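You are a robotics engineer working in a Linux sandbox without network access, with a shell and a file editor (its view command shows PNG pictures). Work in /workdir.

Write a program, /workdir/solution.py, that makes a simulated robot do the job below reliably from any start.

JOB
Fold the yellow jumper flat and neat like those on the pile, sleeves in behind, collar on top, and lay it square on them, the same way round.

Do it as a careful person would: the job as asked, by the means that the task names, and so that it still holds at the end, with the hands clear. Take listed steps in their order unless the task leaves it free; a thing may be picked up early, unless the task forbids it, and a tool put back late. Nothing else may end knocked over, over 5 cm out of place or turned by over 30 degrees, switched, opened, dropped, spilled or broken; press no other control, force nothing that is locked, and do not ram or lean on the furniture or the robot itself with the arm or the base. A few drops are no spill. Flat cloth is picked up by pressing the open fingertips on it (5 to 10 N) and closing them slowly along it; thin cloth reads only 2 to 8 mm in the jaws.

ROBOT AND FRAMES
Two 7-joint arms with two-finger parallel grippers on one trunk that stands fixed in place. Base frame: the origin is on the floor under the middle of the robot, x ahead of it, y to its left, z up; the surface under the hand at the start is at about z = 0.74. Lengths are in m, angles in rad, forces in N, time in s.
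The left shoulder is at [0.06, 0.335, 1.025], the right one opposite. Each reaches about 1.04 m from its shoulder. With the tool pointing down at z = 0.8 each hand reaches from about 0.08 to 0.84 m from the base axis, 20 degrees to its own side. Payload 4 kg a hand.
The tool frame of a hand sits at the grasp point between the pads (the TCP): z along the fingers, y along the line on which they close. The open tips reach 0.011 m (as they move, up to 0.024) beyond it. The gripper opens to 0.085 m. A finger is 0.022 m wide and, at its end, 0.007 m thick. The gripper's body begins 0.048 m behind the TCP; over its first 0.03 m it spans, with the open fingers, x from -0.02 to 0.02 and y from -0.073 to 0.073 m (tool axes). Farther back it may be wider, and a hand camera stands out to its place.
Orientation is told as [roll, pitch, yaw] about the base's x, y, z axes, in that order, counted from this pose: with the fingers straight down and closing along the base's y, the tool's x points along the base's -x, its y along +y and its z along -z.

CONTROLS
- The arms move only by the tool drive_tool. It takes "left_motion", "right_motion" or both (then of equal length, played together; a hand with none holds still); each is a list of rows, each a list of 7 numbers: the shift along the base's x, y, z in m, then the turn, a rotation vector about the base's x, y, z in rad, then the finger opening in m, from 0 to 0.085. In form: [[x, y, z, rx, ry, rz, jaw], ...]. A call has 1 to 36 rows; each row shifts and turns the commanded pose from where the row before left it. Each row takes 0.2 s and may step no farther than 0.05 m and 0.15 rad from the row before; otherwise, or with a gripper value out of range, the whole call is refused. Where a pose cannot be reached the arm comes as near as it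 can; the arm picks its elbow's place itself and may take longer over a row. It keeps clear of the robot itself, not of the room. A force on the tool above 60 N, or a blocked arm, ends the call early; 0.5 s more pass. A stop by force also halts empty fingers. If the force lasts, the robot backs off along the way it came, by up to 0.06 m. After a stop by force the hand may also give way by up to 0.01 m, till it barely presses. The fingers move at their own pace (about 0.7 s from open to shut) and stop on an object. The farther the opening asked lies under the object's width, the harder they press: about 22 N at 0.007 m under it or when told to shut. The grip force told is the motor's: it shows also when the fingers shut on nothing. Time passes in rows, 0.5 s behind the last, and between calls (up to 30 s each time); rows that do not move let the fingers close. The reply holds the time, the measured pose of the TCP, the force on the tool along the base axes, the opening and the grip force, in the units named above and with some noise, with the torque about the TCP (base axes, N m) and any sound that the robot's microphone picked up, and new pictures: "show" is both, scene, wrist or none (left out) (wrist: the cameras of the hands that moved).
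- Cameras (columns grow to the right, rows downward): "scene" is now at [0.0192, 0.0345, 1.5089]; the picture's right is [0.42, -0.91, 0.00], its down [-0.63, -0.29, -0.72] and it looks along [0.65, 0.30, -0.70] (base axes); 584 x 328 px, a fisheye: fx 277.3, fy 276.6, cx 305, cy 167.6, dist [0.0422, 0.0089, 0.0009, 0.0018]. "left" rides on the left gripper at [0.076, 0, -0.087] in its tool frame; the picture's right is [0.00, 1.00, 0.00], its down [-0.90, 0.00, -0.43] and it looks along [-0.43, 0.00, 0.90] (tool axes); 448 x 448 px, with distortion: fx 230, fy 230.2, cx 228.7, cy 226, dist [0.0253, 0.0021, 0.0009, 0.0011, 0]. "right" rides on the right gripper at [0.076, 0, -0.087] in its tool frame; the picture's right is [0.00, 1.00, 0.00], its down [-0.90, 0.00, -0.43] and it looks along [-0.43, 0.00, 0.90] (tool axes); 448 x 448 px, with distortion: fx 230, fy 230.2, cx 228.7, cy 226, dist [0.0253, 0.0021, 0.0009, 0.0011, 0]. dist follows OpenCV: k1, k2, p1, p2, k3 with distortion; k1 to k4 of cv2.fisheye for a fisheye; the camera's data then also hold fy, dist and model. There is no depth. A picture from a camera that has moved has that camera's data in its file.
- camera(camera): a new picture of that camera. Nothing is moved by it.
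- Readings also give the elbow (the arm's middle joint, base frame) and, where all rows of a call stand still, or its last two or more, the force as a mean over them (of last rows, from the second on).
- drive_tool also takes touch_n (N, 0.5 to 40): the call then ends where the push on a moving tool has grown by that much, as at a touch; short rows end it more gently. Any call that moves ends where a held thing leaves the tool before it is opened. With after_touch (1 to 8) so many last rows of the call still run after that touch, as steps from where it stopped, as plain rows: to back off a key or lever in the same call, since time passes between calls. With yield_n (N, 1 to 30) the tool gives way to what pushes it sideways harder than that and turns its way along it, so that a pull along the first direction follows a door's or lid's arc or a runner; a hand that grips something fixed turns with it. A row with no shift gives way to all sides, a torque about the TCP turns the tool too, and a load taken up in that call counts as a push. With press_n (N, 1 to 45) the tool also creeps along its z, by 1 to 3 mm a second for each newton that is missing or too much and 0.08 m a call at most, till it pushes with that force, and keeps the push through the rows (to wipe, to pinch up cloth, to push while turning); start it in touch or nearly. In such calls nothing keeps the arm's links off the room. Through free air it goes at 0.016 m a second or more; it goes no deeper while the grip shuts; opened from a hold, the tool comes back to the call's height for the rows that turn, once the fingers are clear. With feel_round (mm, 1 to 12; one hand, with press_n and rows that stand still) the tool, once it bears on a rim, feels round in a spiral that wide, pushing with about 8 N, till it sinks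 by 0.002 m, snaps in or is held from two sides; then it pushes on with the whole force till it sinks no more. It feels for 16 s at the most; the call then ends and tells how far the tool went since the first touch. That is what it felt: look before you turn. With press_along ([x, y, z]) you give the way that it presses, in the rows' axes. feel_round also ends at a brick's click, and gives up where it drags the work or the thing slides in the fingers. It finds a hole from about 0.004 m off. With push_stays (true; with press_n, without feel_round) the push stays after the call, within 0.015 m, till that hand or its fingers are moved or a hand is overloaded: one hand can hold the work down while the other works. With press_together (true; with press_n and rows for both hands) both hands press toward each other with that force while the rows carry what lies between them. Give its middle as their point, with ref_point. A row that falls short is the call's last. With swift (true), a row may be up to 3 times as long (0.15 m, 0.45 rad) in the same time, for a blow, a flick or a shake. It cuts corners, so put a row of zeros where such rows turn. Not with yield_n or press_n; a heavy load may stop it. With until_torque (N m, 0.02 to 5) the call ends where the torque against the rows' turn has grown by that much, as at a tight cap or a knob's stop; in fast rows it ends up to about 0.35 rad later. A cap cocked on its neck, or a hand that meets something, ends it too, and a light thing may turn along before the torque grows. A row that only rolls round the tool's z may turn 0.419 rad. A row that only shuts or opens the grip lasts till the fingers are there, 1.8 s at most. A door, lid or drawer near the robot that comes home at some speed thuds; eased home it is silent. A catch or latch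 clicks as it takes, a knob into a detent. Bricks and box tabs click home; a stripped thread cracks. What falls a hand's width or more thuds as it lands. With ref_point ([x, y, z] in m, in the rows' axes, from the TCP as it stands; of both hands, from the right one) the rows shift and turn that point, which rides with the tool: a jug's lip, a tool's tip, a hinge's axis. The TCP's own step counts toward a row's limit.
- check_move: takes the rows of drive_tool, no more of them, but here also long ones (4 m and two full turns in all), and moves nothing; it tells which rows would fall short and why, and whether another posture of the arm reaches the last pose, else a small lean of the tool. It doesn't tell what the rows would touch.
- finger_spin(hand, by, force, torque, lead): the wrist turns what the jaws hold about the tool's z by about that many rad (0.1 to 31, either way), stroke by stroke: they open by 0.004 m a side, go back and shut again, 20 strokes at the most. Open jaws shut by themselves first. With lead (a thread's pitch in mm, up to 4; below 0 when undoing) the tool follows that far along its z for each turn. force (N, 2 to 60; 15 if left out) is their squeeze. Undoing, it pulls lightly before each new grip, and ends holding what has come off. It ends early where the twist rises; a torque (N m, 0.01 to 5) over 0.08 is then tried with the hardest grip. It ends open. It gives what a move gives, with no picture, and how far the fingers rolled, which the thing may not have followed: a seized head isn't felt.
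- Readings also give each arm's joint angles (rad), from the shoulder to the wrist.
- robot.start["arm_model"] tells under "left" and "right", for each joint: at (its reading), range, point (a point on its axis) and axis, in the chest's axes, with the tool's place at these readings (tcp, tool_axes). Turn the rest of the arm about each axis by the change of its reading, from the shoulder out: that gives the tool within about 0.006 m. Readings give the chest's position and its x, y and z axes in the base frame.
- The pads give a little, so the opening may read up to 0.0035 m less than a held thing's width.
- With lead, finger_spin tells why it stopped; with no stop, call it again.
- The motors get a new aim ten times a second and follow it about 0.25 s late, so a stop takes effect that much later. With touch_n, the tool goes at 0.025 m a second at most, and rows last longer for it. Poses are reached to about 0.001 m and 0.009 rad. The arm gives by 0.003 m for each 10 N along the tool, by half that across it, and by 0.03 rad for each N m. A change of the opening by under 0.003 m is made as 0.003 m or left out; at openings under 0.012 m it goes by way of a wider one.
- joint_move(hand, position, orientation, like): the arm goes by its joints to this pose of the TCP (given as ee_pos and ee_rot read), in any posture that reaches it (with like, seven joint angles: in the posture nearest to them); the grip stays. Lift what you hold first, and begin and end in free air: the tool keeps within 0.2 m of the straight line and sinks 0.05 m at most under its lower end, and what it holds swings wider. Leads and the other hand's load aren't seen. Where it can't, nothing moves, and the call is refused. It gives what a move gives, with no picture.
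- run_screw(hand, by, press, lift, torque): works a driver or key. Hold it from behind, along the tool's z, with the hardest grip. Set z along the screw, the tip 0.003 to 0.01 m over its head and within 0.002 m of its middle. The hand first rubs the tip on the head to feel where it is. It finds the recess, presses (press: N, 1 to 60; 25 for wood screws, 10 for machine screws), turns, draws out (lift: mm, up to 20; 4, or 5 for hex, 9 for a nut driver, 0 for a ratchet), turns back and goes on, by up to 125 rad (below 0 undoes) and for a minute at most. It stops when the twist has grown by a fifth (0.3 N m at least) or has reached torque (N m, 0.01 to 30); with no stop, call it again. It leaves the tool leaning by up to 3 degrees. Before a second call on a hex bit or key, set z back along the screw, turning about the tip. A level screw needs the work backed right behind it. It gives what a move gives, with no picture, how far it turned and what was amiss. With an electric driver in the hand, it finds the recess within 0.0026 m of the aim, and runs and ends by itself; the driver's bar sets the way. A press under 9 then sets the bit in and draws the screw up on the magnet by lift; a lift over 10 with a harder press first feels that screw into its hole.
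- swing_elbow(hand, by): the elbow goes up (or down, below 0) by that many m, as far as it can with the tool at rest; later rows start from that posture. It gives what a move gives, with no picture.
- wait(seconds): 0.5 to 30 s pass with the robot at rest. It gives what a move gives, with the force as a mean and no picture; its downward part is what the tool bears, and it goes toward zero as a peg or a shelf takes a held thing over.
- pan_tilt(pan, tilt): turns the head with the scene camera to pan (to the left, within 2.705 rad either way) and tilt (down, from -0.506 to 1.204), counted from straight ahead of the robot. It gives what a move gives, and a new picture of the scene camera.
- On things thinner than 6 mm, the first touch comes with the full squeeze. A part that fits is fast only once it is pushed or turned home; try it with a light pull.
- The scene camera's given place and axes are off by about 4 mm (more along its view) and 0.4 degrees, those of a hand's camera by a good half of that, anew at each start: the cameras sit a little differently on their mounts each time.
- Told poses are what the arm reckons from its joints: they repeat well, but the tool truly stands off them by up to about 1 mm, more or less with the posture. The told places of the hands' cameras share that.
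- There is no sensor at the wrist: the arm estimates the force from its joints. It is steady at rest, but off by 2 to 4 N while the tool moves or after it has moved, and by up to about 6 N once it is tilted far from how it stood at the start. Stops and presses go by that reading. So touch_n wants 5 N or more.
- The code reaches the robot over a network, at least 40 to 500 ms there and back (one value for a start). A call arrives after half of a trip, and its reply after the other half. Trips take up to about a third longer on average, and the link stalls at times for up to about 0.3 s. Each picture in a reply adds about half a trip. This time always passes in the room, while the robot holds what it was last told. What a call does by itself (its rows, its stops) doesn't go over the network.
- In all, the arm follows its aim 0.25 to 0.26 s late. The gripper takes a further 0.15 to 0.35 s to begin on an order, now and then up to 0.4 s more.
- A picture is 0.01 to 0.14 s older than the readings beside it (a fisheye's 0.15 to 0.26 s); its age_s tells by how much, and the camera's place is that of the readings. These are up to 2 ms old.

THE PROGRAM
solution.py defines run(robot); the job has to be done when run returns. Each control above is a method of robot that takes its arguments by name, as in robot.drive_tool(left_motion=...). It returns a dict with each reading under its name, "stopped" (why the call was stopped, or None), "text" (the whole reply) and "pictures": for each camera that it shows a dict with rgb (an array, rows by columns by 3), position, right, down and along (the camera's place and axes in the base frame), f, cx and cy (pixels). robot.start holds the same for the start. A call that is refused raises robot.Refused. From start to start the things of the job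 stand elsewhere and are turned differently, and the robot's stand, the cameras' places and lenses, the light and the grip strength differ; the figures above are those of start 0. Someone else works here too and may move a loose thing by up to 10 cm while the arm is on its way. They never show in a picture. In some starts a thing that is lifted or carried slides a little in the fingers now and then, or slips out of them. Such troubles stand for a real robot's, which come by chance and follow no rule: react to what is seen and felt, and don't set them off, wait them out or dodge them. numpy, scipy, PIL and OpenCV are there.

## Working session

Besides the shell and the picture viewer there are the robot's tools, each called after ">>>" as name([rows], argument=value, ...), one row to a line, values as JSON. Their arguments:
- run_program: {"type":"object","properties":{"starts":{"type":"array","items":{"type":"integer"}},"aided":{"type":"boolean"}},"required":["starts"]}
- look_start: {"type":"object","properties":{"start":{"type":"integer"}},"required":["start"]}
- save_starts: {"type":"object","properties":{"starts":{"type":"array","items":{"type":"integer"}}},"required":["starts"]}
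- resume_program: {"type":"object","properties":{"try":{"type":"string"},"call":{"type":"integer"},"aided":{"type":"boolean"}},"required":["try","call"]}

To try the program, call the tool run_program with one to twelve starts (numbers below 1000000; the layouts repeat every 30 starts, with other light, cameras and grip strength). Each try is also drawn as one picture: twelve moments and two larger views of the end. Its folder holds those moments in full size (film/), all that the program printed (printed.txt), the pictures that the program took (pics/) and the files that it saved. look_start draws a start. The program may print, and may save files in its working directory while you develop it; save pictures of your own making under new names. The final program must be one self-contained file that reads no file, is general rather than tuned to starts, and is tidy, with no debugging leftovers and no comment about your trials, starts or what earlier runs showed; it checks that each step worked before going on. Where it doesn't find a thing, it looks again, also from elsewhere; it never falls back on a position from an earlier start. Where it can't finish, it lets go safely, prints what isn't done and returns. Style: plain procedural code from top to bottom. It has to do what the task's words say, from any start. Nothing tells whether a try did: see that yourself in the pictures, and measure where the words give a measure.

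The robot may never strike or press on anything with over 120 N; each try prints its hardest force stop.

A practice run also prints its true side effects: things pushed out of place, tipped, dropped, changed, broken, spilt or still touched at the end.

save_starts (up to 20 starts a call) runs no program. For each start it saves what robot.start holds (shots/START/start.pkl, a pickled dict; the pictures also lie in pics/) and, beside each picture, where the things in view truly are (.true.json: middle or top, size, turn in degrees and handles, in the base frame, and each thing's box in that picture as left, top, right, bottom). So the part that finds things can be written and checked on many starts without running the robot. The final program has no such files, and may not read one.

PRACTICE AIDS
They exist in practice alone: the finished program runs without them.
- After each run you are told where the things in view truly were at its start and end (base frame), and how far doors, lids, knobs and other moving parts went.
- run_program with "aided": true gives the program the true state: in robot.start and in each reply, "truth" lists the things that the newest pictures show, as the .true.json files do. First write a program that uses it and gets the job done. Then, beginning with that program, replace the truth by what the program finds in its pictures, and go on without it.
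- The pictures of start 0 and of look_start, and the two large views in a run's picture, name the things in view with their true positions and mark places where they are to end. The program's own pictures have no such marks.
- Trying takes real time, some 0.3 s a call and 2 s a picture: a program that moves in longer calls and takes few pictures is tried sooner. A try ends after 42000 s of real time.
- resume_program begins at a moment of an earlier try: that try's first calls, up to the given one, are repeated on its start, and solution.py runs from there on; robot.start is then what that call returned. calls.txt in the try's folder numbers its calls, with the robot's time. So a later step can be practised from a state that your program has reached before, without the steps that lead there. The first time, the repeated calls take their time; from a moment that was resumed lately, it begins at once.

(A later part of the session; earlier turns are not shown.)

View /workdir/dev/a.png

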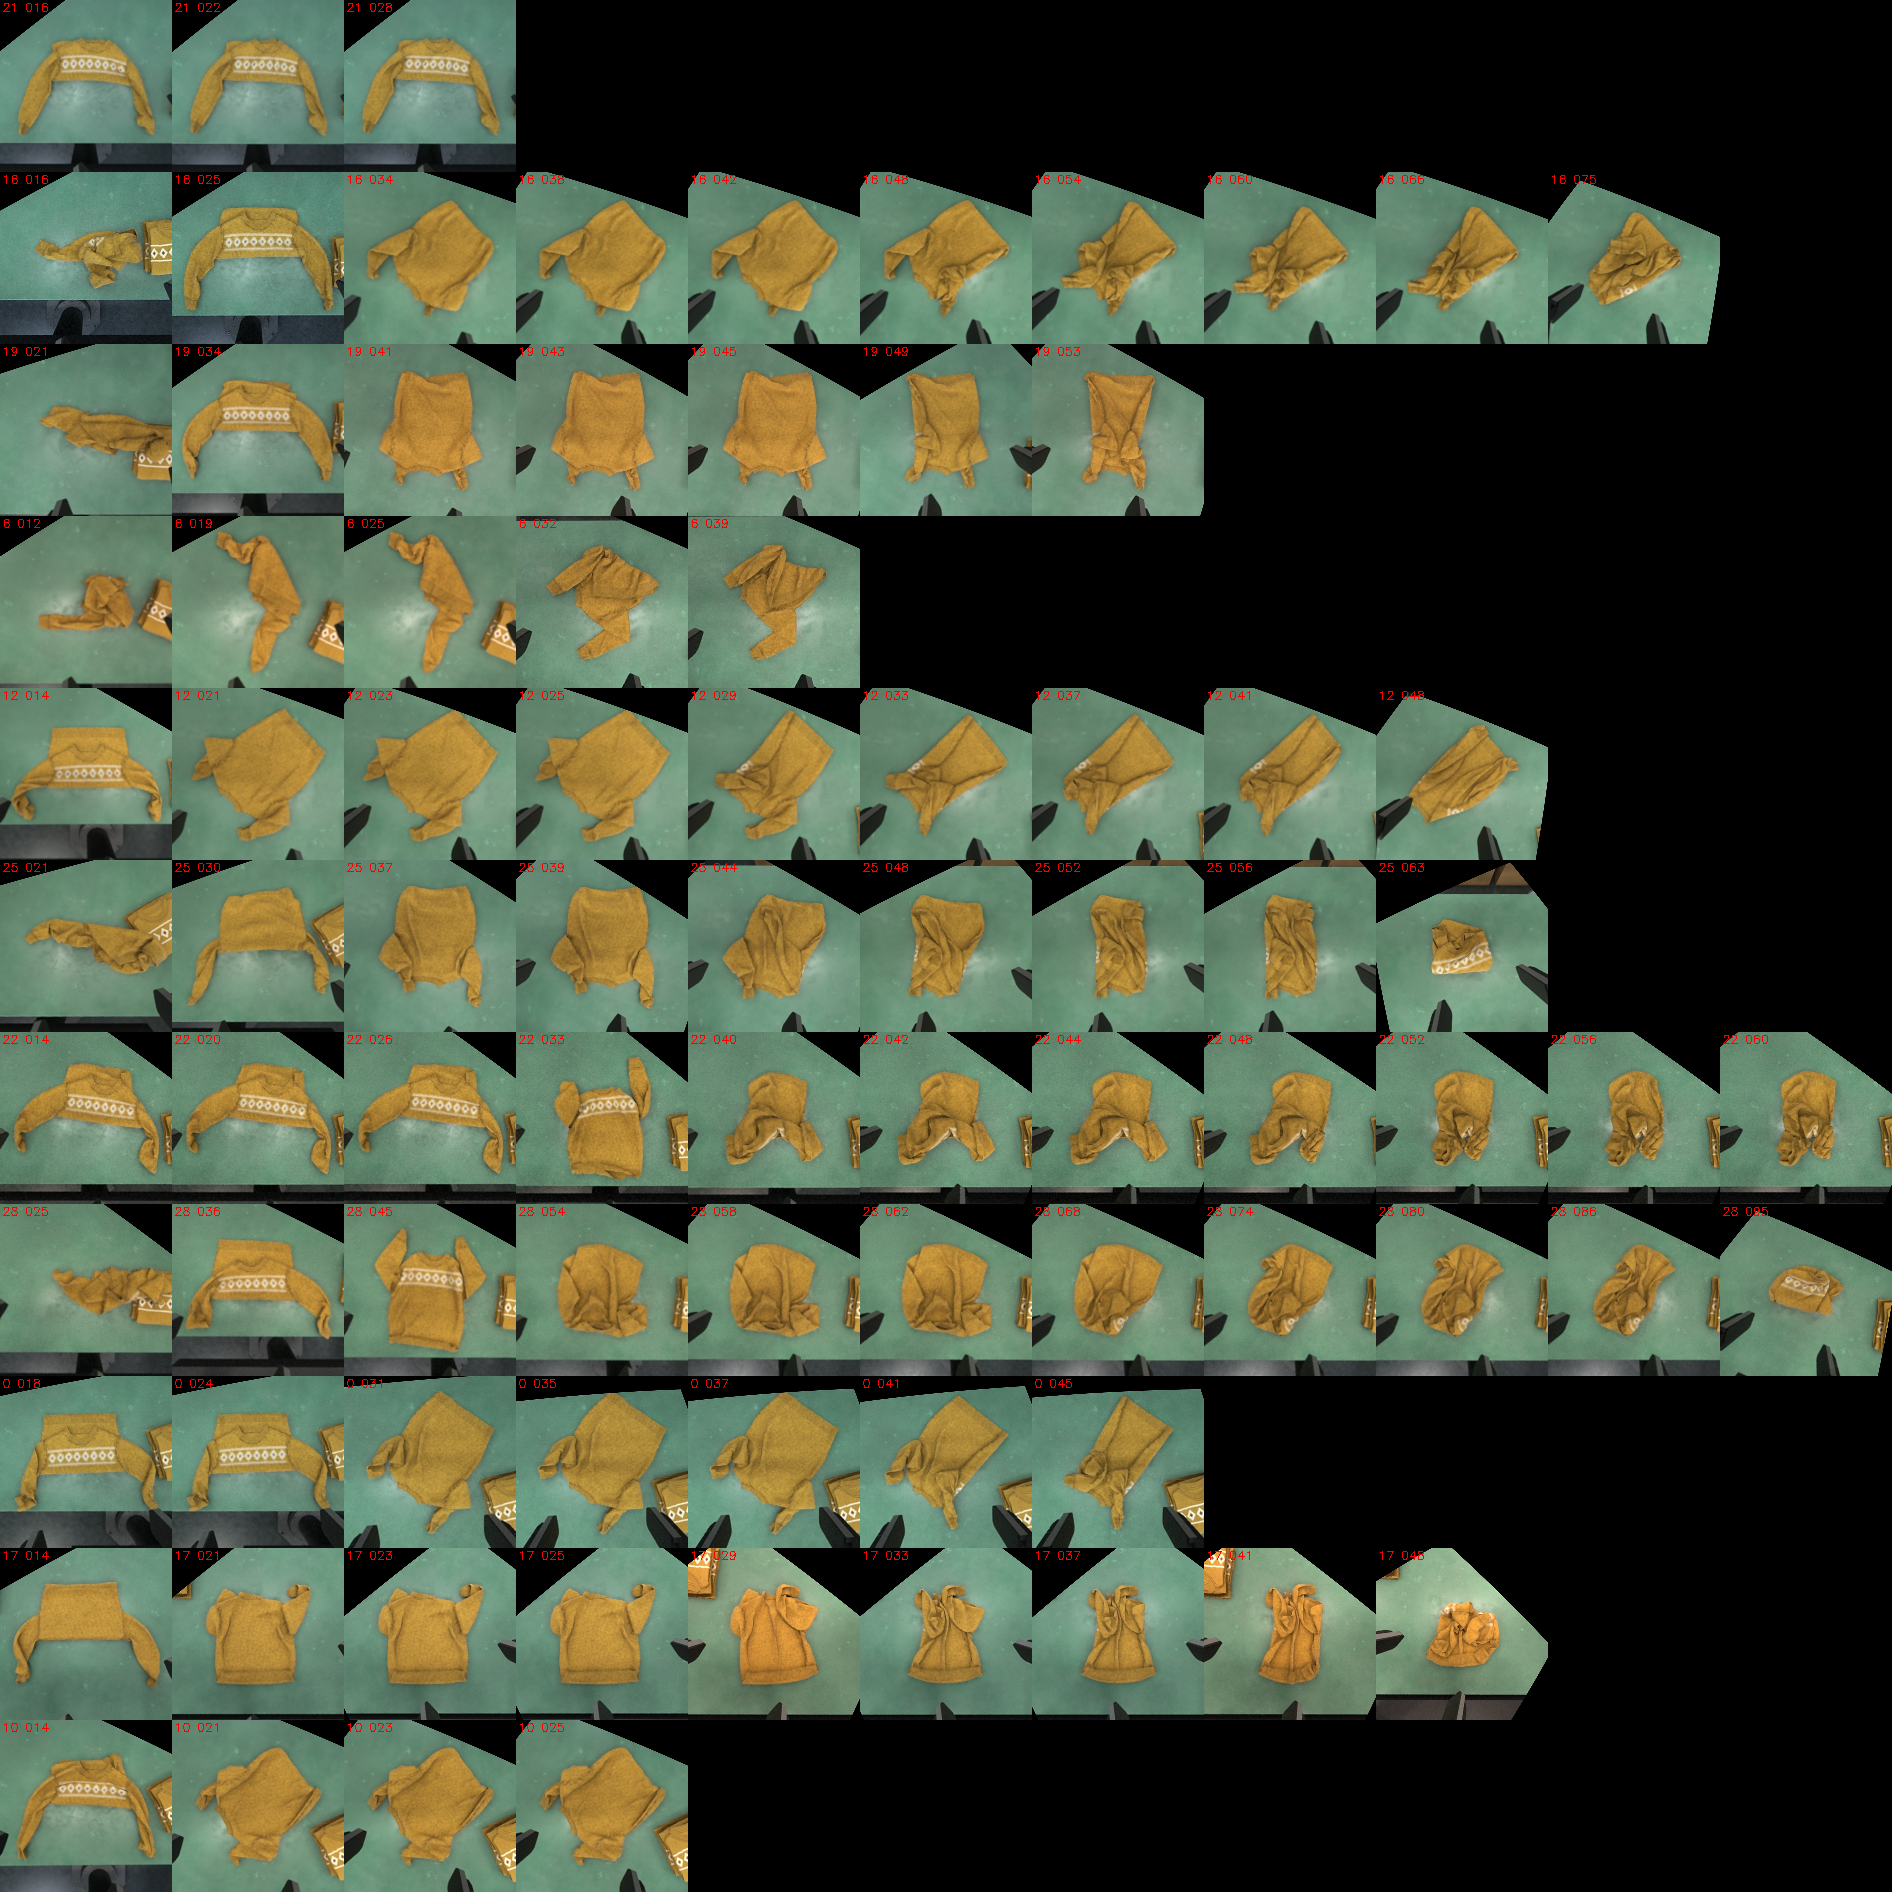

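```bash
cd /workdir; ls; ls dev dev/src runs | head -120; wc -l dev/src/*
```

```text
dev
pics
runs
shots
solution.py
start0
dev:
a.png
build.py
cam.py
hooks.py
lib0.py
lib1.py
m.py
mock.py
o.png
o.py
sheet.py
sheet0.png
sheet1.png
sheet2.png
sol.py
src
strip.py
t1.py
t2.py
tops.py

dev/src:
0_dev.py
1_base.py
2_vision.py
3_steps.py
4_var.py

runs:
002_start1
004_start1
005_start1
005_start16
005_start19
005_start21
006_start1
006_start10
006_start12
006_start16
006_start18
006_start19
006_start2
006_start21
006_start22
006_start28
006_start6
006_start7
007_start1
007_start10
007_start12
007_start16
007_start18
007_start19
007_start2
007_start21
007_start22
007_start28
007_start6
007_start7
008_start0
008_start10
008_start12
008_start16
008_start17
008_start18
008_start19
008_start21
008_start22
008_start25
008_start28
008_start6
   19 dev/src/0_dev.py
  244 dev/src/1_base.py
  372 dev/src/2_vision.py
  396 dev/src/3_steps.py
    3 dev/src/4_var.py
 1034 total
```

```bash
cd /workdir; cat dev/src/0_dev.py dev/src/1_base.py dev/src/4_var.py
```

```text
import time, json, sys  #DEV
np.set_printoptions(precision=3, suppress=True)  #DEV
DEV = SimpleNamespace(t0=time.time(), n=0, V={})  #DEV
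def log(*a): print(*[round(x, 4) if isinstance(x, float) else x for x in a], file=open('log.txt', 'a'))  #DEV
def caller(): return next((f for f in (sys._getframe(i).f_code.co_name for i in range(2, 7)) if f not in ('move', 'note', 'keep', 'carry', 'rise', 'scene_picture', 'picture_from_above', '<listcomp>', '<dictcomp>')), '')  #DEV
def keep(p, label):  #DEV
    DEV.n += 1; name = '%03d_%s_%s' % (DEV.n, caller(), label); log('  pic', name)  #DEV
    cv2.imwrite(name + '.png', np.ascontiguousarray(p['rgb'][..., ::-1]))  #DEV
    json.dump({k: (v.tolist() if hasattr(v, 'tolist') else v) for k, v in p.items() if k != 'rgb'}, open(name + '.json', 'w'))  #DEV
def note(r, hands):  #DEV
    log('%s t=%.1f real=%.0f %s' % (caller(), r['time_s'], time.time() - DEV.t0, r['stopped'] or ''), *['| %s %s err %.3f F%s gap %.1f/%.0f j%s' % (h[0], np.array(r[h + '_ee_pos']), np.linalg.norm(job.position[h] - r[h + '_ee_pos']), np.round(r[h + '_force']).astype(int).tolist(), 1000 * r[h + '_finger_gap'], r[h + '_finger_force'], np.round(r[h + '_joint angles'], 1).tolist()) for h in hands], *[l for l in r['text'].split('\n') if 'short' in l or 'sound' in l or 'thud' in l])  #DEV
    for c, p in r.get('pictures', {}).items(): keep(p, c)  #DEV
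def draw(cloth):  #DEV
    np.savez_compressed('%03d_cloth' % DEV.n, mask=cloth.mask, chart=cloth.chart.astype(np.int8), white=cloth.white)  #DEV
def snap(label): keep(job.robot.camera(camera='scene')['pictures']['scene'], label)  #DEV
KEYS = {0: [0.471, 0.564, 1.059, 0.376, 0.011, 1.033], 1: [0.455, 0.431, 1.038, 0.536, -0.087, 1.004], 2: [0.435, 0.15, 1.065, 0.486, -0.242, 1.011], 3: [0.437, 0.568, 1.078, 0.376, 0.017, 1.027], 4: [0.484, 0.398, 1.098, 0.376, -0.004, 1.043], 5: [0.488, 0.395, 1.058, 0.375, -0.034, 1.051], 6: [0.44, 0.133, 1.051, 0.419, -0.189, 1.104], 7: [0.424, 0.178, 1.102, 0.491, -0.233, 0.998], 8: [0.414, 0.493, 1.106, 0.373, 0.048, 1.037], 9: [0.43, 0.461, 1.099, 0.371, 0.058, 1.001], 10: [0.49, 0.314, 1.082, 0.441, -0.128, 1.055], 11: [0.336, 0.497, 1.041, 0.376, 0.024, 1.016], 12: [0.511, 0.184, 1.034, 0.477, -0.261, 1.024], 13: [0.398, 0.598, 1.081, 0.375, 0.03, 1.085], 14: [0.472, 0.405, 1.075, 0.374, -0.046, 1.059], 15: [0.471, 0.587, 1.023, 0.376, 0.021, 1.032], 16: [0.496, 0.221, 1.029, 0.466, -0.28, 1.051], 17: [0.519, 0.159, 1.029, 0.454, -0.298, 1.088], 18: [0.435, 0.148, 1.088, 0.505, -0.2, 1.055], 19: [0.512, 0.181, 1.029, 0.496, -0.222, 1.001], 20: [0.478, 0.51, 1.083, 0.372, 0.06, 1.004], 21: [0.497, 0.219, 1.025, 0.496, -0.222, 1.028], 22: [0.502, 0.207, 0.996, 0.484, -0.248, 1.003], 23: [0.527, 0.49, 1.044, 0.376, -0.025, 1.04], 24: [0.431, 0.159, 1.098, 0.491, -0.234, 1.009], 25: [0.54, 0.062, 1.078, 0.428, -0.336, 1.077], 26: [0.482, 0.513, 1.0, 0.37, 0.065, 1.021], 27: [0.367, 0.52, 1.069, 0.375, 0.029, 1.044], 28: [0.515, 0.173, 1.024, 0.439, -0.139, 1.076], 29: [0.387, 0.577, 1.044, 0.377, 0.013, 1.039]}  #DEV
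def variant(robot):  #DEV
    p = np.r_[robot.start["left_ee_pos"], robot.start["right_ee_pos"]]; k = min(KEYS, key=lambda k: np.linalg.norm(p - KEYS[k]))  #DEV
    return dict(VARIANTS.get(k, {}), layout=k)  #DEV
"""Fold the yellow jumper and lay it square on the pile.

The jumper is opened by its cuffs, hung from its hem and laid face down.  Then
its sleeves and sides are folded onto its back, its top half is folded over,
and the packet is carried to the pile.  Every step is checked in a picture.

A frame is a pair (origin, axis) in the table's plane; in it, v runs along the
axis and u to the left of it.  Lengths are in m, angles in rad.
"""
from types import SimpleNamespace

import cv2
import numpy as np
from scipy import ndimage, optimize
from scipy.spatial.transform import Rotation

# The robot
HANDS = ("left", "right")
OTHER = {"left": "right", "right": "left"}
SIGN = {"left": 1, "right": -1}
SHOULDER = {"left": np.array([0.06, 0.335, 1.025]), "right": np.array([0.06, -0.335, 1.025])}
UPPER_ARM, FOREARM, HAND_LENGTH = 0.42, 0.314, 0.3095
CAMERA_MOUNT = np.array([0.076, 0.0, -0.087])
WIDE_OPEN = 0.085
PAIR_LEAN = 0.65  # keeps the cameras of two hands apart when they work side by side
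TABLE = 0.7405
TRAVEL = TABLE + 0.14

# The jumper when it lies flat, with v from the collar to the hem
LENGTH, HEM_HALF, CHEST_HALF = 0.345, 0.125, 0.14
ARMHOLE = (0.134, 0.093)
SLEEVE, SLEEVE_SLOPE = 0.27, 0.82
# A folded jumper: half its side, and how far its band lies from its middle
FOLDED_HALF, BAND_OFFSET = 0.092, 0.015
FOLD = FOLDED_HALF - 0.004

# Maps of the table, seen from above
CELL = 0.002
CORNER = np.array([0.1, -0.9])
GRID = CORNER + CELL * np.moveaxis(np.mgrid[:525, :1050], 0, -1)
CLOTH, UNSEEN, BARE = 1, 0, -1

job = SimpleNamespace()


class Setback(Exception):
    """A step did not come out as it should."""


# ---------------------------------------------------------------- geometry

def unit(vector):
    return np.asarray(vector, float) / (np.linalg.norm(vector) + 1e-12)


def toward(angle):
    return np.array([np.cos(angle), np.sin(angle)])


def heading(vector):
    return np.arctan2(vector[1], vector[0])


def left_of(vector):
    return np.array([-vector[1], vector[0]])


def wrap(angle):
    return (angle + np.pi) % (2 * np.pi) - np.pi


def at(point, z):
    return np.array([point[0], point[1], z])


def spot(frame, u, v):
    """The point or points of the table at (u, v) in a frame."""
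    origin, axis = frame
    return origin + np.multiply.outer(u, left_of(axis)) + np.multiply.outer(v, axis)


def local(frame, points):
    """The coordinates (u, v) of points in a frame."""
    origin, axis = frame
    return (points - origin) @ left_of(axis), (points - origin) @ axis


def lookup(chart, points, order=0):
    cells = np.moveaxis((points - CORNER) / CELL, -1, 0)
    return ndimage.map_coordinates(chart, cells, order=order, mode="nearest")


def morph(mask, operation, radius):
    size = 2 * int(round(radius / CELL)) + 1
    disc = cv2.getStructuringElement(cv2.MORPH_ELLIPSE, (size, size))
    return cv2.morphologyEx(mask.astype(np.uint8), operation, disc) > 0


def patches(mask, least_area):
    """The connected parts of a mask, the largest first."""
    labels, _ = ndimage.label(mask)
    areas = np.bincount(labels.ravel())[1:] * CELL ** 2
    return [labels == i + 1 for i in np.argsort(-areas) if areas[i] >= least_area]


# ---------------------------------------------------------------- moving the arms

def azimuth(hand, point):
    return heading(point[:2] - SHOULDER[hand][:2])


def distance(hand, points):
    return np.linalg.norm(points[..., :2] - SHOULDER[hand][:2], axis=-1)


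def tool_turn(yaw, lean=0.0, lean_yaw=None):
    """The tool with its camera toward yaw and its fingers tipped toward lean_yaw."""
    lean_yaw = yaw if lean_yaw is None else lean_yaw
    tip = Rotation.from_rotvec(lean * np.array([np.sin(lean_yaw), -np.cos(lean_yaw), 0.0]))
    return tip * Rotation.from_euler("z", np.pi + yaw)


def shortfall(hand, position, lean, lean_yaw):
    """Zero where the arm, elbow up, reaches the pose; else by how much it misses."""
    fingers = np.stack([np.sin(lean) * np.cos(lean_yaw), np.sin(lean) * np.sin(lean_yaw), -np.cos(lean)], -1)
    wrist = position - HAND_LENGTH * fingers - SHOULDER[hand]
    span = np.linalg.norm(wrist, axis=-1)
    bend = np.arccos(np.clip((span ** 2 + FOREARM ** 2 - UPPER_ARM ** 2) / (2 * span * FOREARM), -1, 1))
    rise, swing = np.arcsin(wrist[..., 2] / span) - bend, np.arctan2(wrist[..., 1], wrist[..., 0])
    forearm = np.stack([np.cos(rise) * np.cos(swing), np.cos(rise) * np.sin(swing), np.sin(rise)], -1)
    pitch = np.arccos(np.clip((forearm * fingers).sum(-1), -1, 1))
    return np.maximum(span - 0.71, 0) + np.maximum(0.29 - span, 0) + 0.1 * np.maximum(pitch - 1.8, 0)


def attitude(hand, position, yaw, least_lean=0.0, level=False):
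    """The tool turn nearest to upright that reaches a position.

    With level, both fingertips stay at one height, and the yaw gives way instead.
    """
    most_lean = 1.05 if position[2] < TRAVEL else 1.7
    lean, swing = np.meshgrid(np.linspace(least_lean, most_lean, 60),
                              np.linspace(0, wrap(azimuth(hand, position) - yaw), 40))
    cost = 200 * shortfall(hand, position, lean, yaw + swing) + lean + (1.2 if level else 0.3) * abs(swing)
    best = np.unravel_index(np.argmin(cost), cost.shape)
    return tool_turn(yaw + swing[best] * level, lean[best], yaw + swing[best])


def yaw_of(turn):
    """Where the hand's camera would point if the tool were set upright."""
    x, y, z, w = turn.as_quat()
    return wrap(2 * np.arctan2(z, w) - np.pi)


def nearest_yaw(yaw, wanted):
    """Of the two yaws that close the fingers along one line, the one nearer to wanted."""
    return wanted + wrap(2 * (yaw - wanted)) / 2


def finger_drop(turn, opening):
    """How far the lowest corner of the fingertips lies under the TCP."""
    reach = np.interp(opening, [0, 0.03, 0.045, 0.06, WIDE_OPEN], [0.0242, 0.0238, 0.022, 0.019, 0.011])
    return abs(turn.as_matrix()[2]) @ [0.011, opening / 2 + 0.007, reach]


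def take_readings(reply, hands=HANDS):
    """Keep a reply, and go on from the measured pose of the given hands."""
    job.reply = reply
    for hand in hands:
        job.position[hand] = np.array(reply[hand + "_ee_pos"])
        job.turn[hand] = Rotation.from_euler("xyz", reply[hand + "_ee_rot"])


def move(ways, step=0.048, **options):
    """Drive hands together through waypoints (position, turn, opening); None keeps a value."""
    rows = {hand: [] for hand in ways}
    for points in zip(*ways.values()):
        legs, count = {}, 1
        for hand, (position, turn, opening) in zip(ways, points):
            position = job.position[hand] if position is None else position
            turn = job.turn[hand] if turn is None else turn
            opening = job.opening[hand] if opening is None else opening
            legs[hand] = np.r_[position - job.position[hand], (turn * job.turn[hand].inv()).as_rotvec()]
            job.position[hand], job.turn[hand], job.opening[hand] = position, turn, opening
            needed = max(np.linalg.norm(legs[hand][:3]) / step, np.linalg.norm(legs[hand][3:]) / 0.145)
            count = max(count, int(np.ceil(needed)))
        for hand in ways:
            rows[hand] += [(legs[hand] / count).round(7).tolist() + [float(job.opening[hand])]] * count
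    show = options.pop("show", "none")
    total = len(rows[hand])
    for first in range(0, total, 36):
        motions = {hand + "_motion": rows[hand][first:first + 36] for hand in ways}
        reply = job.robot.drive_tool(show=show if first + 36 >= total else "none", **motions, **options)
        note(reply, ways)  #DEV
        if reply["stopped"]:
            take_readings(reply, ways)
            job.opening.update({hand: rows[hand][first][-1] for hand in ways})
            raise Setback("a move was stopped: %s" % reply["stopped"])
    # Near the table the arm gives under the push, so there the commanded pose is kept.
    take_readings(reply, [hand for hand in ways if job.position[hand][2] > TRAVEL - 0.01
                          or np.linalg.norm(job.position[hand] - reply[hand + "_ee_pos"]) > 0.015])
    return reply


def pose(hand, point, height, yaw, least_lean=0.0, opening=None):
    """A waypoint at a height over a point of the table."""
    position = at(point, TABLE + height)
    return position, attitude(hand, position, yaw, least_lean), opening


def rise(hands):
    """Take low hands straight up to where they can travel."""
    low = [hand for hand in hands if job.position[hand][2] < TRAVEL - 0.01]
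    if low:
        move({hand: [(at(job.position[hand], TRAVEL), None, None)] for hand in low})


def parking(hand):
    """The waypoint at which a hand waits beside the work, out of the cameras' way."""
    point = np.array([0.33, SIGN[hand] * np.clip(SIGN[hand] * job.middle[1] + 0.55, 0.5, 0.95)])
    return pose(hand, point, 0.32, azimuth(hand, point), 0.1, WIDE_OPEN)


def park():
    """Let both hands wait beside the work, in their plain posture."""
    rise(HANDS)
    ways = {hand: [parking(hand)] for hand in HANDS}
    if any(np.linalg.norm(job.position[hand] - ways[hand][0][0]) > 0.03 for hand in HANDS):
        move(ways)
    for hand in HANDS:
        joints = job.reply[hand + "_joint angles"]
        if max(abs(joints[2]), abs(joints[4]), abs(joints[6])) > 1.2 or joints[5] < 0:
            set_posture(hand, *ways[hand][0][:2])


def set_posture(hand, position, turn):
    plain = [-SIGN[hand] * azimuth(hand, position), 0.5, 0.0, 1.3, 0.0, 1.3, 0.0]
    try:
        take_readings(job.robot.joint_move(hand=hand, position=position.tolist(), like=plain,
                                           orientation=turn.as_euler("xyz").tolist()), [hand])
        note(job.reply, [hand])  #DEV
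    except job.robot.Refused as refusal:
        print("the %s arm keeps its posture: %s" % (hand, refusal))


VARIANTS = {  #DEV
 21: dict(twist=0, T=1), 16: dict(twist=2, T=2), 19: dict(twist=1, T=3), 6: dict(twist=0, early=1, T=4), 12: dict(twist=2, early=1, T=5), 25: dict(twist=2, T=6),  #DEV
 18: dict(sh=0.11, T=1), 22: dict(sh=0.095, air=1.4, T=3), 28: dict(sh=0.095, air=0, T=2), 0: dict(twist=2, T=1), 17: dict(twist=0, T=2), 10: dict(twist=2, T=1)}  #DEV
```

```bash
cd /workdir; cat dev/src/2_vision.py
```

```text
# ---------------------------------------------------------------- seeing

def project(picture, points):
    """The pixels at which points of the base frame appear."""
    points = points - picture["position"]
    x, y, z = (points @ np.asarray(picture[axis]) for axis in ("right", "down", "along"))
    k = picture["dist"]
    if picture["model"] == "fisheye":
        radius = np.hypot(x, y) + 1e-12
        angle = np.arctan2(radius, z)
        scale = angle * np.polyval([k[3], k[2], k[1], k[0], 1], angle ** 2) / radius
        a, b, outside = x * scale, y * scale, angle > 1.3
    else:
        x, y = x / np.maximum(z, 1e-3), y / np.maximum(z, 1e-3)
        square = x * x + y * y
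        scale = np.polyval([k[4], k[1], k[0], 1], square)
        a = x * scale + 2 * k[2] * x * y + k[3] * (square + 2 * x * x)
        b = y * scale + k[2] * (square + 2 * y * y) + 2 * k[3] * x * y
        outside = (square > 4) | (z < 1e-3)
    pixels = np.stack([a * picture["f"] + picture["cx"], b * picture["fy"] + picture["cy"]], -1)
    return np.where(outside[..., None], -1e4, pixels).astype(np.float32)


def colours(picture, points, z, without_pile=False):
    """The colours seen at a grid of points at height z; black where the picture shows none."""
    rgb = cv2.GaussianBlur(np.ascontiguousarray(picture["rgb"]), (3, 3), 0.7)
    if without_pile:
        corners = spot(job.pile, np.array([1, 1, -1, -1]) * 0.107, np.array([1, -1, -1, 1]) * 0.107)
        box = [at(corner, level) for corner in np.r_[corners, corners + job.pile_foot] for level in (TABLE, job.pile_top)]
        edges = np.linspace(box, np.roll(box, 2, 0), 8).reshape(-1, 3)
        pixels = project(picture, edges)
        pixels = pixels[pixels[:, 0] > -1e3].astype(np.int32)
        if len(pixels) > 2:
            cv2.fillConvexPoly(rgb, cv2.convexHull(pixels), (0, 0, 0))
    pixels = project(picture, np.concatenate([points, np.broadcast_to(z, points.shape[:-1])[..., None]], -1))
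    return cv2.remap(rgb, pixels, None, cv2.INTER_LINEAR).astype(np.float32) + 3


def sort_colours(rgb):
    """CLOTH for yellow, BARE for the table's green, UNSEEN for all else."""
    red, green, blue = np.moveaxis(rgb, -1, 0)
    yellow = (red > 1.06 * green) & (red < 1.9 * green) & (green > 1.45 * blue) & (red > 35)
    table = (green > 1.09 * red) & (green > 0.97 * blue) & (green > 35)
    return yellow.astype(np.int8) - table


def knitwear(rgb):
    """Masks of all yellow knitwear in a view from above, and of the white pattern in it."""
    labels = sort_colours(rgb)
    yellow = morph(labels == CLOTH, cv2.MORPH_OPEN, CELL) & job.table
    knit = morph(yellow, cv2.MORPH_CLOSE, 0.02) & (labels != BARE)
    if not yellow.any():
        return knit, knit
    red, _, blue = np.median(rgb[yellow], 0)
    return knit, knit & (rgb[..., 2] > blue + 0.22 * red) & (rgb[..., 0] > 0.9 * red)


def find_table(pictures):
    """Map the table's top, and the part of it on which nothing but knitwear lies."""
    top, yellow = np.zeros((2,) + GRID.shape[:2], bool)
    for picture in pictures:
        rgb = colours(picture, GRID, TABLE)
        labels, green = sort_colours(rgb), rgb[..., 1]
        bright = (labels == BARE) & (green > 0.55 * np.percentile(green[labels == BARE], 80))
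        for patch in patches(morph(bright, cv2.MORPH_OPEN, 0.02), 0.15)[:1]:
            top |= patch
        yellow |= labels == CLOTH
    if not top.any():
        return False
    hull = np.zeros(top.shape, np.uint8)
    cv2.fillConvexPoly(hull, cv2.convexHull(cv2.findNonZero(top.astype(np.uint8))), 1)
    job.table = hull > 0
    job.free = morph(top | yellow & job.table, cv2.MORPH_CLOSE, 0.03) & job.table
    return True


def find_piles(picture):
    """The middles of the patches of knitwear that could be the pile, the likeliest first."""
    knit, white = knitwear(colours(picture, GRID, job.pile_top))
    found = []
    for patch in patches(morph(knit, cv2.MORPH_OPEN, 0.03), 0.015):
        found.append(((white & patch).sum() / patch.sum(), GRID[patch].mean(0)))
    return [middle for share, middle in sorted(found, key=lambda item: -item[0])]


def find_cloth(pictures, z=TABLE + 0.004):
    """Map the loose jumper from pictures, the most exact one first."""
    rgb = colours(pictures[0], GRID, z, True)
    knit, white = knitwear(rgb)
    labels = np.where(knit, CLOTH, np.minimum(sort_colours(rgb), UNSEEN))
    for picture in pictures[1:]:
        unseen = morph(labels == UNSEEN, cv2.MORPH_OPEN, 0.008)
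        labels = np.where(unseen, sort_colours(colours(picture, GRID, z, True)), labels)
    near = patches(morph((labels == CLOTH) & job.table, cv2.MORPH_DILATE, 0.01), 0.012)
    if not near:
        return None
    mask = morph(near[0] & (labels == CLOTH), cv2.MORPH_CLOSE, 0.003)
    chart = np.where(mask, CLOTH, np.where(job.table & (labels == UNSEEN), UNSEEN, BARE))
    return SimpleNamespace(mask=mask, points=GRID[mask], white=white & mask, chart=chart, z=z,
                           soft=cv2.GaussianBlur(chart.astype(np.float32), (0, 0), 0.004 / CELL))


def picture_from_above(point, height, yaw_shift=0.0, back=0.0):
    """Look down on a point with the camera of the nearer hand."""
    hand = min(HANDS, key=lambda h: distance(h, point))
    yaw = azimuth(hand, point) + yaw_shift
    for lean in np.arange(0.2, 1.2, 0.05):
        turn = tool_turn(yaw, lean)
        sight = toward(yaw) * np.tan(lean - 0.2) * height
        position = at(point - sight - back * toward(yaw), TABLE + height) - turn.apply(CAMERA_MOUNT * [-1, 1, -1])
        if shortfall(hand, position, lean, yaw) == 0:
            break
    return move({hand: [(position, turn, WIDE_OPEN), (None, None, None)]}, show="wrist")["pictures"][hand]


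def scene_picture(point=None):
    """A picture from the head, which is first turned to a point if one is given."""
    if point is not None:
        tilt = np.clip(np.arctan2(0.77, np.linalg.norm(point)), 0.6, 1.1)
        job.robot.pan_tilt(pan=float(heading(point)), tilt=float(tilt))
    picture = job.robot.camera(camera="scene")["pictures"]["scene"]
    keep(picture, "scene")  #DEV
    return picture


def find_band(picture, z, point):
    """The frame of the straight white band near a point (its axis runs across it), and the knitwear."""
    knit, white = knitwear(colours(picture, GRID, z))
    white &= np.linalg.norm(GRID - point, axis=-1) < 0.17
    for patch in patches(morph(white, cv2.MORPH_CLOSE, 0.012), 0.003):
        middle, sides, angle = cv2.minAreaRect(GRID[patch].astype(np.float32))
        if 0.14 < max(sides) < 0.215 and 0.03 < min(sides) < 0.08:
            return (np.array(middle), toward(np.radians(angle) + (sides[0] > sides[1]) * np.pi / 2)), knit
    return None, knit


def measure_pile(point):
    """Measure the pile's height, place and direction from two views of its band."""
    pictures = [picture_from_above(point, 0.38, back=back) for back in (0.1, 0.0)]
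    park()
    bands = [find_band(picture, job.pile_top, point)[0] for picture in pictures]
    if None in bands:
        raise Setback("the pile does not show from above")
    slopes = [(band[0] - picture["position"][:2]) / (picture["position"][2] - job.pile_top)
              for band, picture in zip(bands, pictures)]
    parallax = slopes[0] - slopes[1]
    job.pile_top += np.clip((bands[0][0] - bands[1][0]) @ parallax / (parallax @ parallax), -0.03, 0.06)
    band, knit = find_band(pictures[1], job.pile_top, point)
    if band is None:
        raise Setback("the pile does not show from above")
    u, v = local(band, GRID[knit])
    u, v = (c[(abs(u) < 0.125) & (abs(v) < 0.14)] for c in (u, v))
    # More of the pile lies on the collar's side of the band.
    axis = band[1] * np.sign(v.mean())
    job.pile = (band[0] + BAND_OFFSET * axis, axis)
    job.pile_foot = 3 * (spot(band, u.mean(), v.mean()) - job.pile[0])
    job.side = 1 if axis @ unit(job.pile[0]) > 0 else -1
    u, v = local(job.pile, GRID)
    free = job.free & (np.maximum(abs(u), abs(v)) > FOLDED_HALF + 0.015)
    job.room = CELL * (ndimage.distance_transform_edt(free) - ndimage.distance_transform_edt(~free))
    log("pile", job.pile, "top", job.pile_top, "foot", job.pile_foot)  #DEV


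def find_pile(scene, near=None):
    """Measure the first likely patch of a scene picture that proves to be the pile."""
    for point in find_piles(scene):
        if near is None or np.linalg.norm(point - near) < 0.16:
            try:
                measure_pile(point)
                return True
            except Setback as setback:
                print(setback)
    return False


def survey():
    """Find the table and the pile, looking about until both show."""
    for hand in HANDS:
        set_posture(hand, np.array([0.42, 0.5 * SIGN[hand], 1.08]), tool_turn(0.0, 0.2))
    park()
    pictures = [job.robot.start["pictures"]["scene"]]
    for pan in (0.0, 0.6, -0.6):
        pictures.append(scene_picture(0.55 * toward(heading(job.middle) + pan)))
        if find_table(pictures) and find_pile(pictures[-1]):
            return
    raise Setback("the table or the pile was not found")


def look(height=0.5, z=TABLE + 0.004):
    """Map the jumper as it lies, and follow the pile if that has been moved."""
    for pan in (0.0, 0.6, -0.6):
        park()
        scene = scene_picture(np.linalg.norm(job.middle) * toward(heading(job.middle) + pan))
        pile_top = spot(job.pile, *np.mgrid[-0.08:0.08:20j, -0.08:0.08:20j])
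        if (sort_colours(colours(scene, pile_top, job.pile_top)) == BARE).mean() > 0.05:
            find_pile(scene, job.pile[0])
        cloth = find_cloth([scene], z)
        if cloth is None:
            continue
        job.middle = (cloth.points.min(0) + cloth.points.max(0)) / 2
        cloth = find_cloth([picture_from_above(job.middle, height), scene], z)
        park()
        if cloth is not None:
            draw(cloth)  #DEV
            return cloth
    raise Setback("the jumper was not found")


def edge_along(cloth, start, direction, most=0.4):
    """How far the cloth goes from a point inside it."""
    steps = np.arange(0, most, 0.001)
    outside = lookup(cloth.soft, start + np.outer(steps, direction), 1) < 0.01
    return steps[np.argmax(outside)] if outside.any() else most


def end_of(cloth, tip):
    """The frame of a narrow end of cloth near a point: the middle of its edge, and the way out."""
    for _ in range(2):
        gap = np.linalg.norm(cloth.points - tip, axis=1)
        front, back = cloth.points[gap < 0.04], cloth.points[(gap > 0.04) & (gap < 0.075)]
        axis = unit(front.mean(0) - back.mean(0))
        u, v = local((tip, axis), front)
        tip = spot((tip, axis), u[v > v.max() - 0.025].mean(), np.percentile(v, 96))
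    return tip, axis


def find_tip(cloth):
    """The end of cloth that sticks out farthest from the bulk."""
    bulk = morph(morph(cloth.mask, cv2.MORPH_CLOSE, 0.012), cv2.MORPH_OPEN, 0.045)
    if bulk.any():
        gap = ndimage.distance_transform_edt(~bulk)[cloth.mask]
    else:
        gap = np.linalg.norm(cloth.points - cloth.points.mean(0), axis=1)
    return end_of(cloth, cloth.points[np.argmax(gap)])


def find_hem(cloth):
    """The frame of the hem (its middle, and the way out of the jumper), if it lies open."""
    across, down = np.linspace(-0.11, 0.11, 16), np.linspace(-0.055, -0.012, 8)
    inner = [(u, -0.009) for u in across] + [(s * (HEM_HALF - 0.011), v) for s in (1, -1) for v in down]
    outer = [(u, 0.009) for u in across] + [(s * (HEM_HALF + 0.011), v) for s in (1, -1) for v in down]
    u, v = np.array(inner + outer).T
    weights = np.repeat([CLOTH, BARE], len(inner)) / len(u)

    def fit(origins, angle):
        points = origins[:, None] + spot((np.zeros(2), toward(angle)), u, v)
        return lookup(cloth.soft, points, 1) @ weights

    rim = GRID[cloth.mask & ~morph(cloth.mask, cv2.MORPH_ERODE, CELL)][::3]
    angles = np.arange(0, 2 * np.pi, 0.09)
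    scores = np.array([fit(rim, angle) for angle in angles])
    i, j = np.unravel_index(np.argmax(scores), scores.shape)
    guess = np.r_[rim[j], angles[i]]
    best = optimize.minimize(lambda p: -fit(p[None, :2], p[2])[0], guess, method="Nelder-Mead",
                             options={"initial_simplex": np.vstack([guess, guess + np.diag([0.005, 0.005, 0.04])])})
    log("hem", best.x, "score", -best.fun)  #DEV
    return (best.x[:2], toward(best.x[2])) if -best.fun > 0.62 else None


def find_body(cloth, hem):
    """The frame of the body (the collar's top, and the way to the hem) and its length."""
    levels = np.linspace(-0.16, -0.05, 12)
    sides = np.array([[edge_along(cloth, spot(hem, 0, v), s * left_of(hem[1])) for s in (1, -1)] for v in levels])
    plain = abs(sides.sum(1) - 2 * HEM_HALF - 0.01) < 0.025
    axis, middle = hem[1], spot(hem, 0, -0.1)
    if plain.sum() >= 6:
        slope, offset = np.polyfit(levels[plain] + 0.1, (sides[plain, 0] - sides[plain, 1]) / 2, 1)
        axis, middle = toward(heading(axis) + slope / 2), spot(hem, offset, -0.1)
    ends = [[edge_along(cloth, spot((middle, axis), u, 0), s * axis) for u in np.linspace(-0.045, 0.045, 7)]
            for s in (-1, 1)]
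    above, below = np.median(ends, 1)
    return (middle - above * axis, axis), above + below


def find_cuff(cloth, body, side):
    """The frame of the cuff on one side of the body, if its sleeve lies out."""
    u, v = local(body, cloth.points)
    beside = (side * u > 0.02) & ((side * u > CHEST_HALF + 0.012) | (v < -0.02))
    gap = np.hypot(side * u - ARMHOLE[0], v - ARMHOLE[1]) * beside
    return end_of(cloth, cloth.points[np.argmax(gap)]) if gap.max() > 0.17 else None


def shift_seen(picture, cloth, point):
    """How far the cloth around a point lies from where it was mapped."""
    window = point + CELL * np.moveaxis(np.mgrid[-25:26, -25:26], 0, -1)
    labels = sort_colours(colours(picture, window, cloth.z, True)).astype(np.float32)
    mapped = lookup(cloth.soft, point + CELL * np.moveaxis(np.mgrid[-37:38, -37:38], 0, -1), 1)
    shifts = -CELL * np.moveaxis(np.mgrid[-12:13, -12:13], 0, -1)
    agreement = cv2.matchTemplate(mapped, labels, cv2.TM_CCORR) / max(abs(labels).sum(), 1)
    best = np.unravel_index(np.argmax(agreement - 2 * np.linalg.norm(shifts, axis=-1)), agreement.shape)
    log("shift", shifts[best], "agreement", agreement[best])  #DEV
    if agreement[best] < 0.5 or (labels == CLOTH).sum() < 30:
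        raise Setback("the jumper is not where it was seen")
    return shifts[best]


# ---------------------------------------------------------------- choosing places

def arm_gap(left, right):
    """How far each hand keeps from the other arm, seen from above; zero if the arms cross."""
    gaps = []
    for hand, own, other in (("left", left, right), ("right", right, left)):
        arm = (own - SHOULDER[hand][:2]) / distance(hand, own)[..., None]
        offset = other - own
        beyond = (arm * offset).sum(-1)
        beside = SIGN[hand] * (arm[..., 1] * offset[..., 0] - arm[..., 0] * offset[..., 1])
        gaps.append(np.hypot(np.maximum(beyond, 0), np.maximum(beside, 0)))
    return np.minimum(*gaps)


def strain(hand, points):
    """Grows steeply as points near the end of the arm's reach or the robot's trunk."""
    reach = distance(hand, points)
    return (np.maximum(reach - 0.6, 0) / 0.3) ** 3 + (np.maximum(reach - 0.93, 0) / 0.02) ** 2 \
        + (np.maximum(0.3 - reach, 0) / 0.05) ** 2


def choose_place(outline, holds, sides, wanted_axis):
    """The frame in which a piece of work lies on free table and is easiest to reach.

    outline gives the half width u that the cloth covers at several v.  holds lists the
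    pairs of points that the left and the right hand go to (None for a hand that stays
    away); sides says whether their u may count as given (1) or mirrored (-1).
    """
    halves, levels = np.array(outline).T
    footprint = [(share * np.interp(v, levels, halves), v)
                 for v in np.linspace(levels[0], levels[-1], 7) for share in (-1, -0.5, 0, 0.5, 1)]
    origins = GRID[::8, ::8][job.table[::8, ::8]]
    best = (np.inf,)
    for angle in np.arange(0, 2 * np.pi, np.pi / 24):
        frames = (origins, toward(angle))
        room = np.min([lookup(job.room, spot(frames, u, v)) for u, v in footprint], 0)
        for side in sides:
            cost = (np.maximum(0.045 - room, 0) / 0.025) ** 2 + 0.6 * (1 - frames[1] @ wanted_axis)
            cost += 0.3 * np.linalg.norm(origins - job.middle, axis=1)
            for pair in holds:
                points = {hand: spot(frames, side * uv[0], uv[1]) for hand, uv in zip(HANDS, pair) if uv}
                cost = cost + sum(strain(hand, point) for hand, point in points.items())
                if len(points) == 2:
                    cost = cost + (np.maximum(0.13 - arm_gap(*points.values()), 0) / 0.03) ** 2
            if cost.min() < best[0]:
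                best = (cost.min(), (origins[np.argmin(cost)], frames[1]), side)
    log("place", best)  #DEV
    return best[1:]


def pairs(*points):
    return [((u, v), (-u, v)) for u, v in points]


def place_for_trail(taker):
    """From the spot where the lowest end comes down, toward the hand that holds the jumper."""
    holds = [((0, 0.0), None), (None, (0, 0.02)), ((0, 0.0), (0, 0.36))]
    return choose_place([(0.05, -0.04), (0.08, 0.1), (0.08, 0.24)], [pair[::SIGN[taker]] for pair in holds],
                        [1], np.array([0, -SIGN[taker]]))[0]


def place_for_cuffs(half_span):
    """From the middle of the hem outward, for the jumper as it is laid down by its cuffs."""
    return choose_place([(0.22, -0.27), (0.16, -0.18), (0.13, 0.01)],
                        pairs((half_span, 0.03), (0.22, -0.26), (0.115, -0.01), (0.115, -0.01)),
                        [1, -1], np.array([0.4, 0]))


def place_for_folding():
    """From the collar to the hem, for the jumper as it lies flat with its sleeves up."""
    cuffs = [((0.14, -0.17), None), (None, (-0.14, -0.17))]
    return choose_place([(0.14, -0.18), (0.18, 0.0), (0.18, 0.1), (0.13, 0.2), (0.125, LENGTH)],
                        pairs((0.11, -0.12), (0.1, 0.33), (0.07, 0.02), (0.07, 0.33)) + cuffs,
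                        [job.side], job.pile[1])
```

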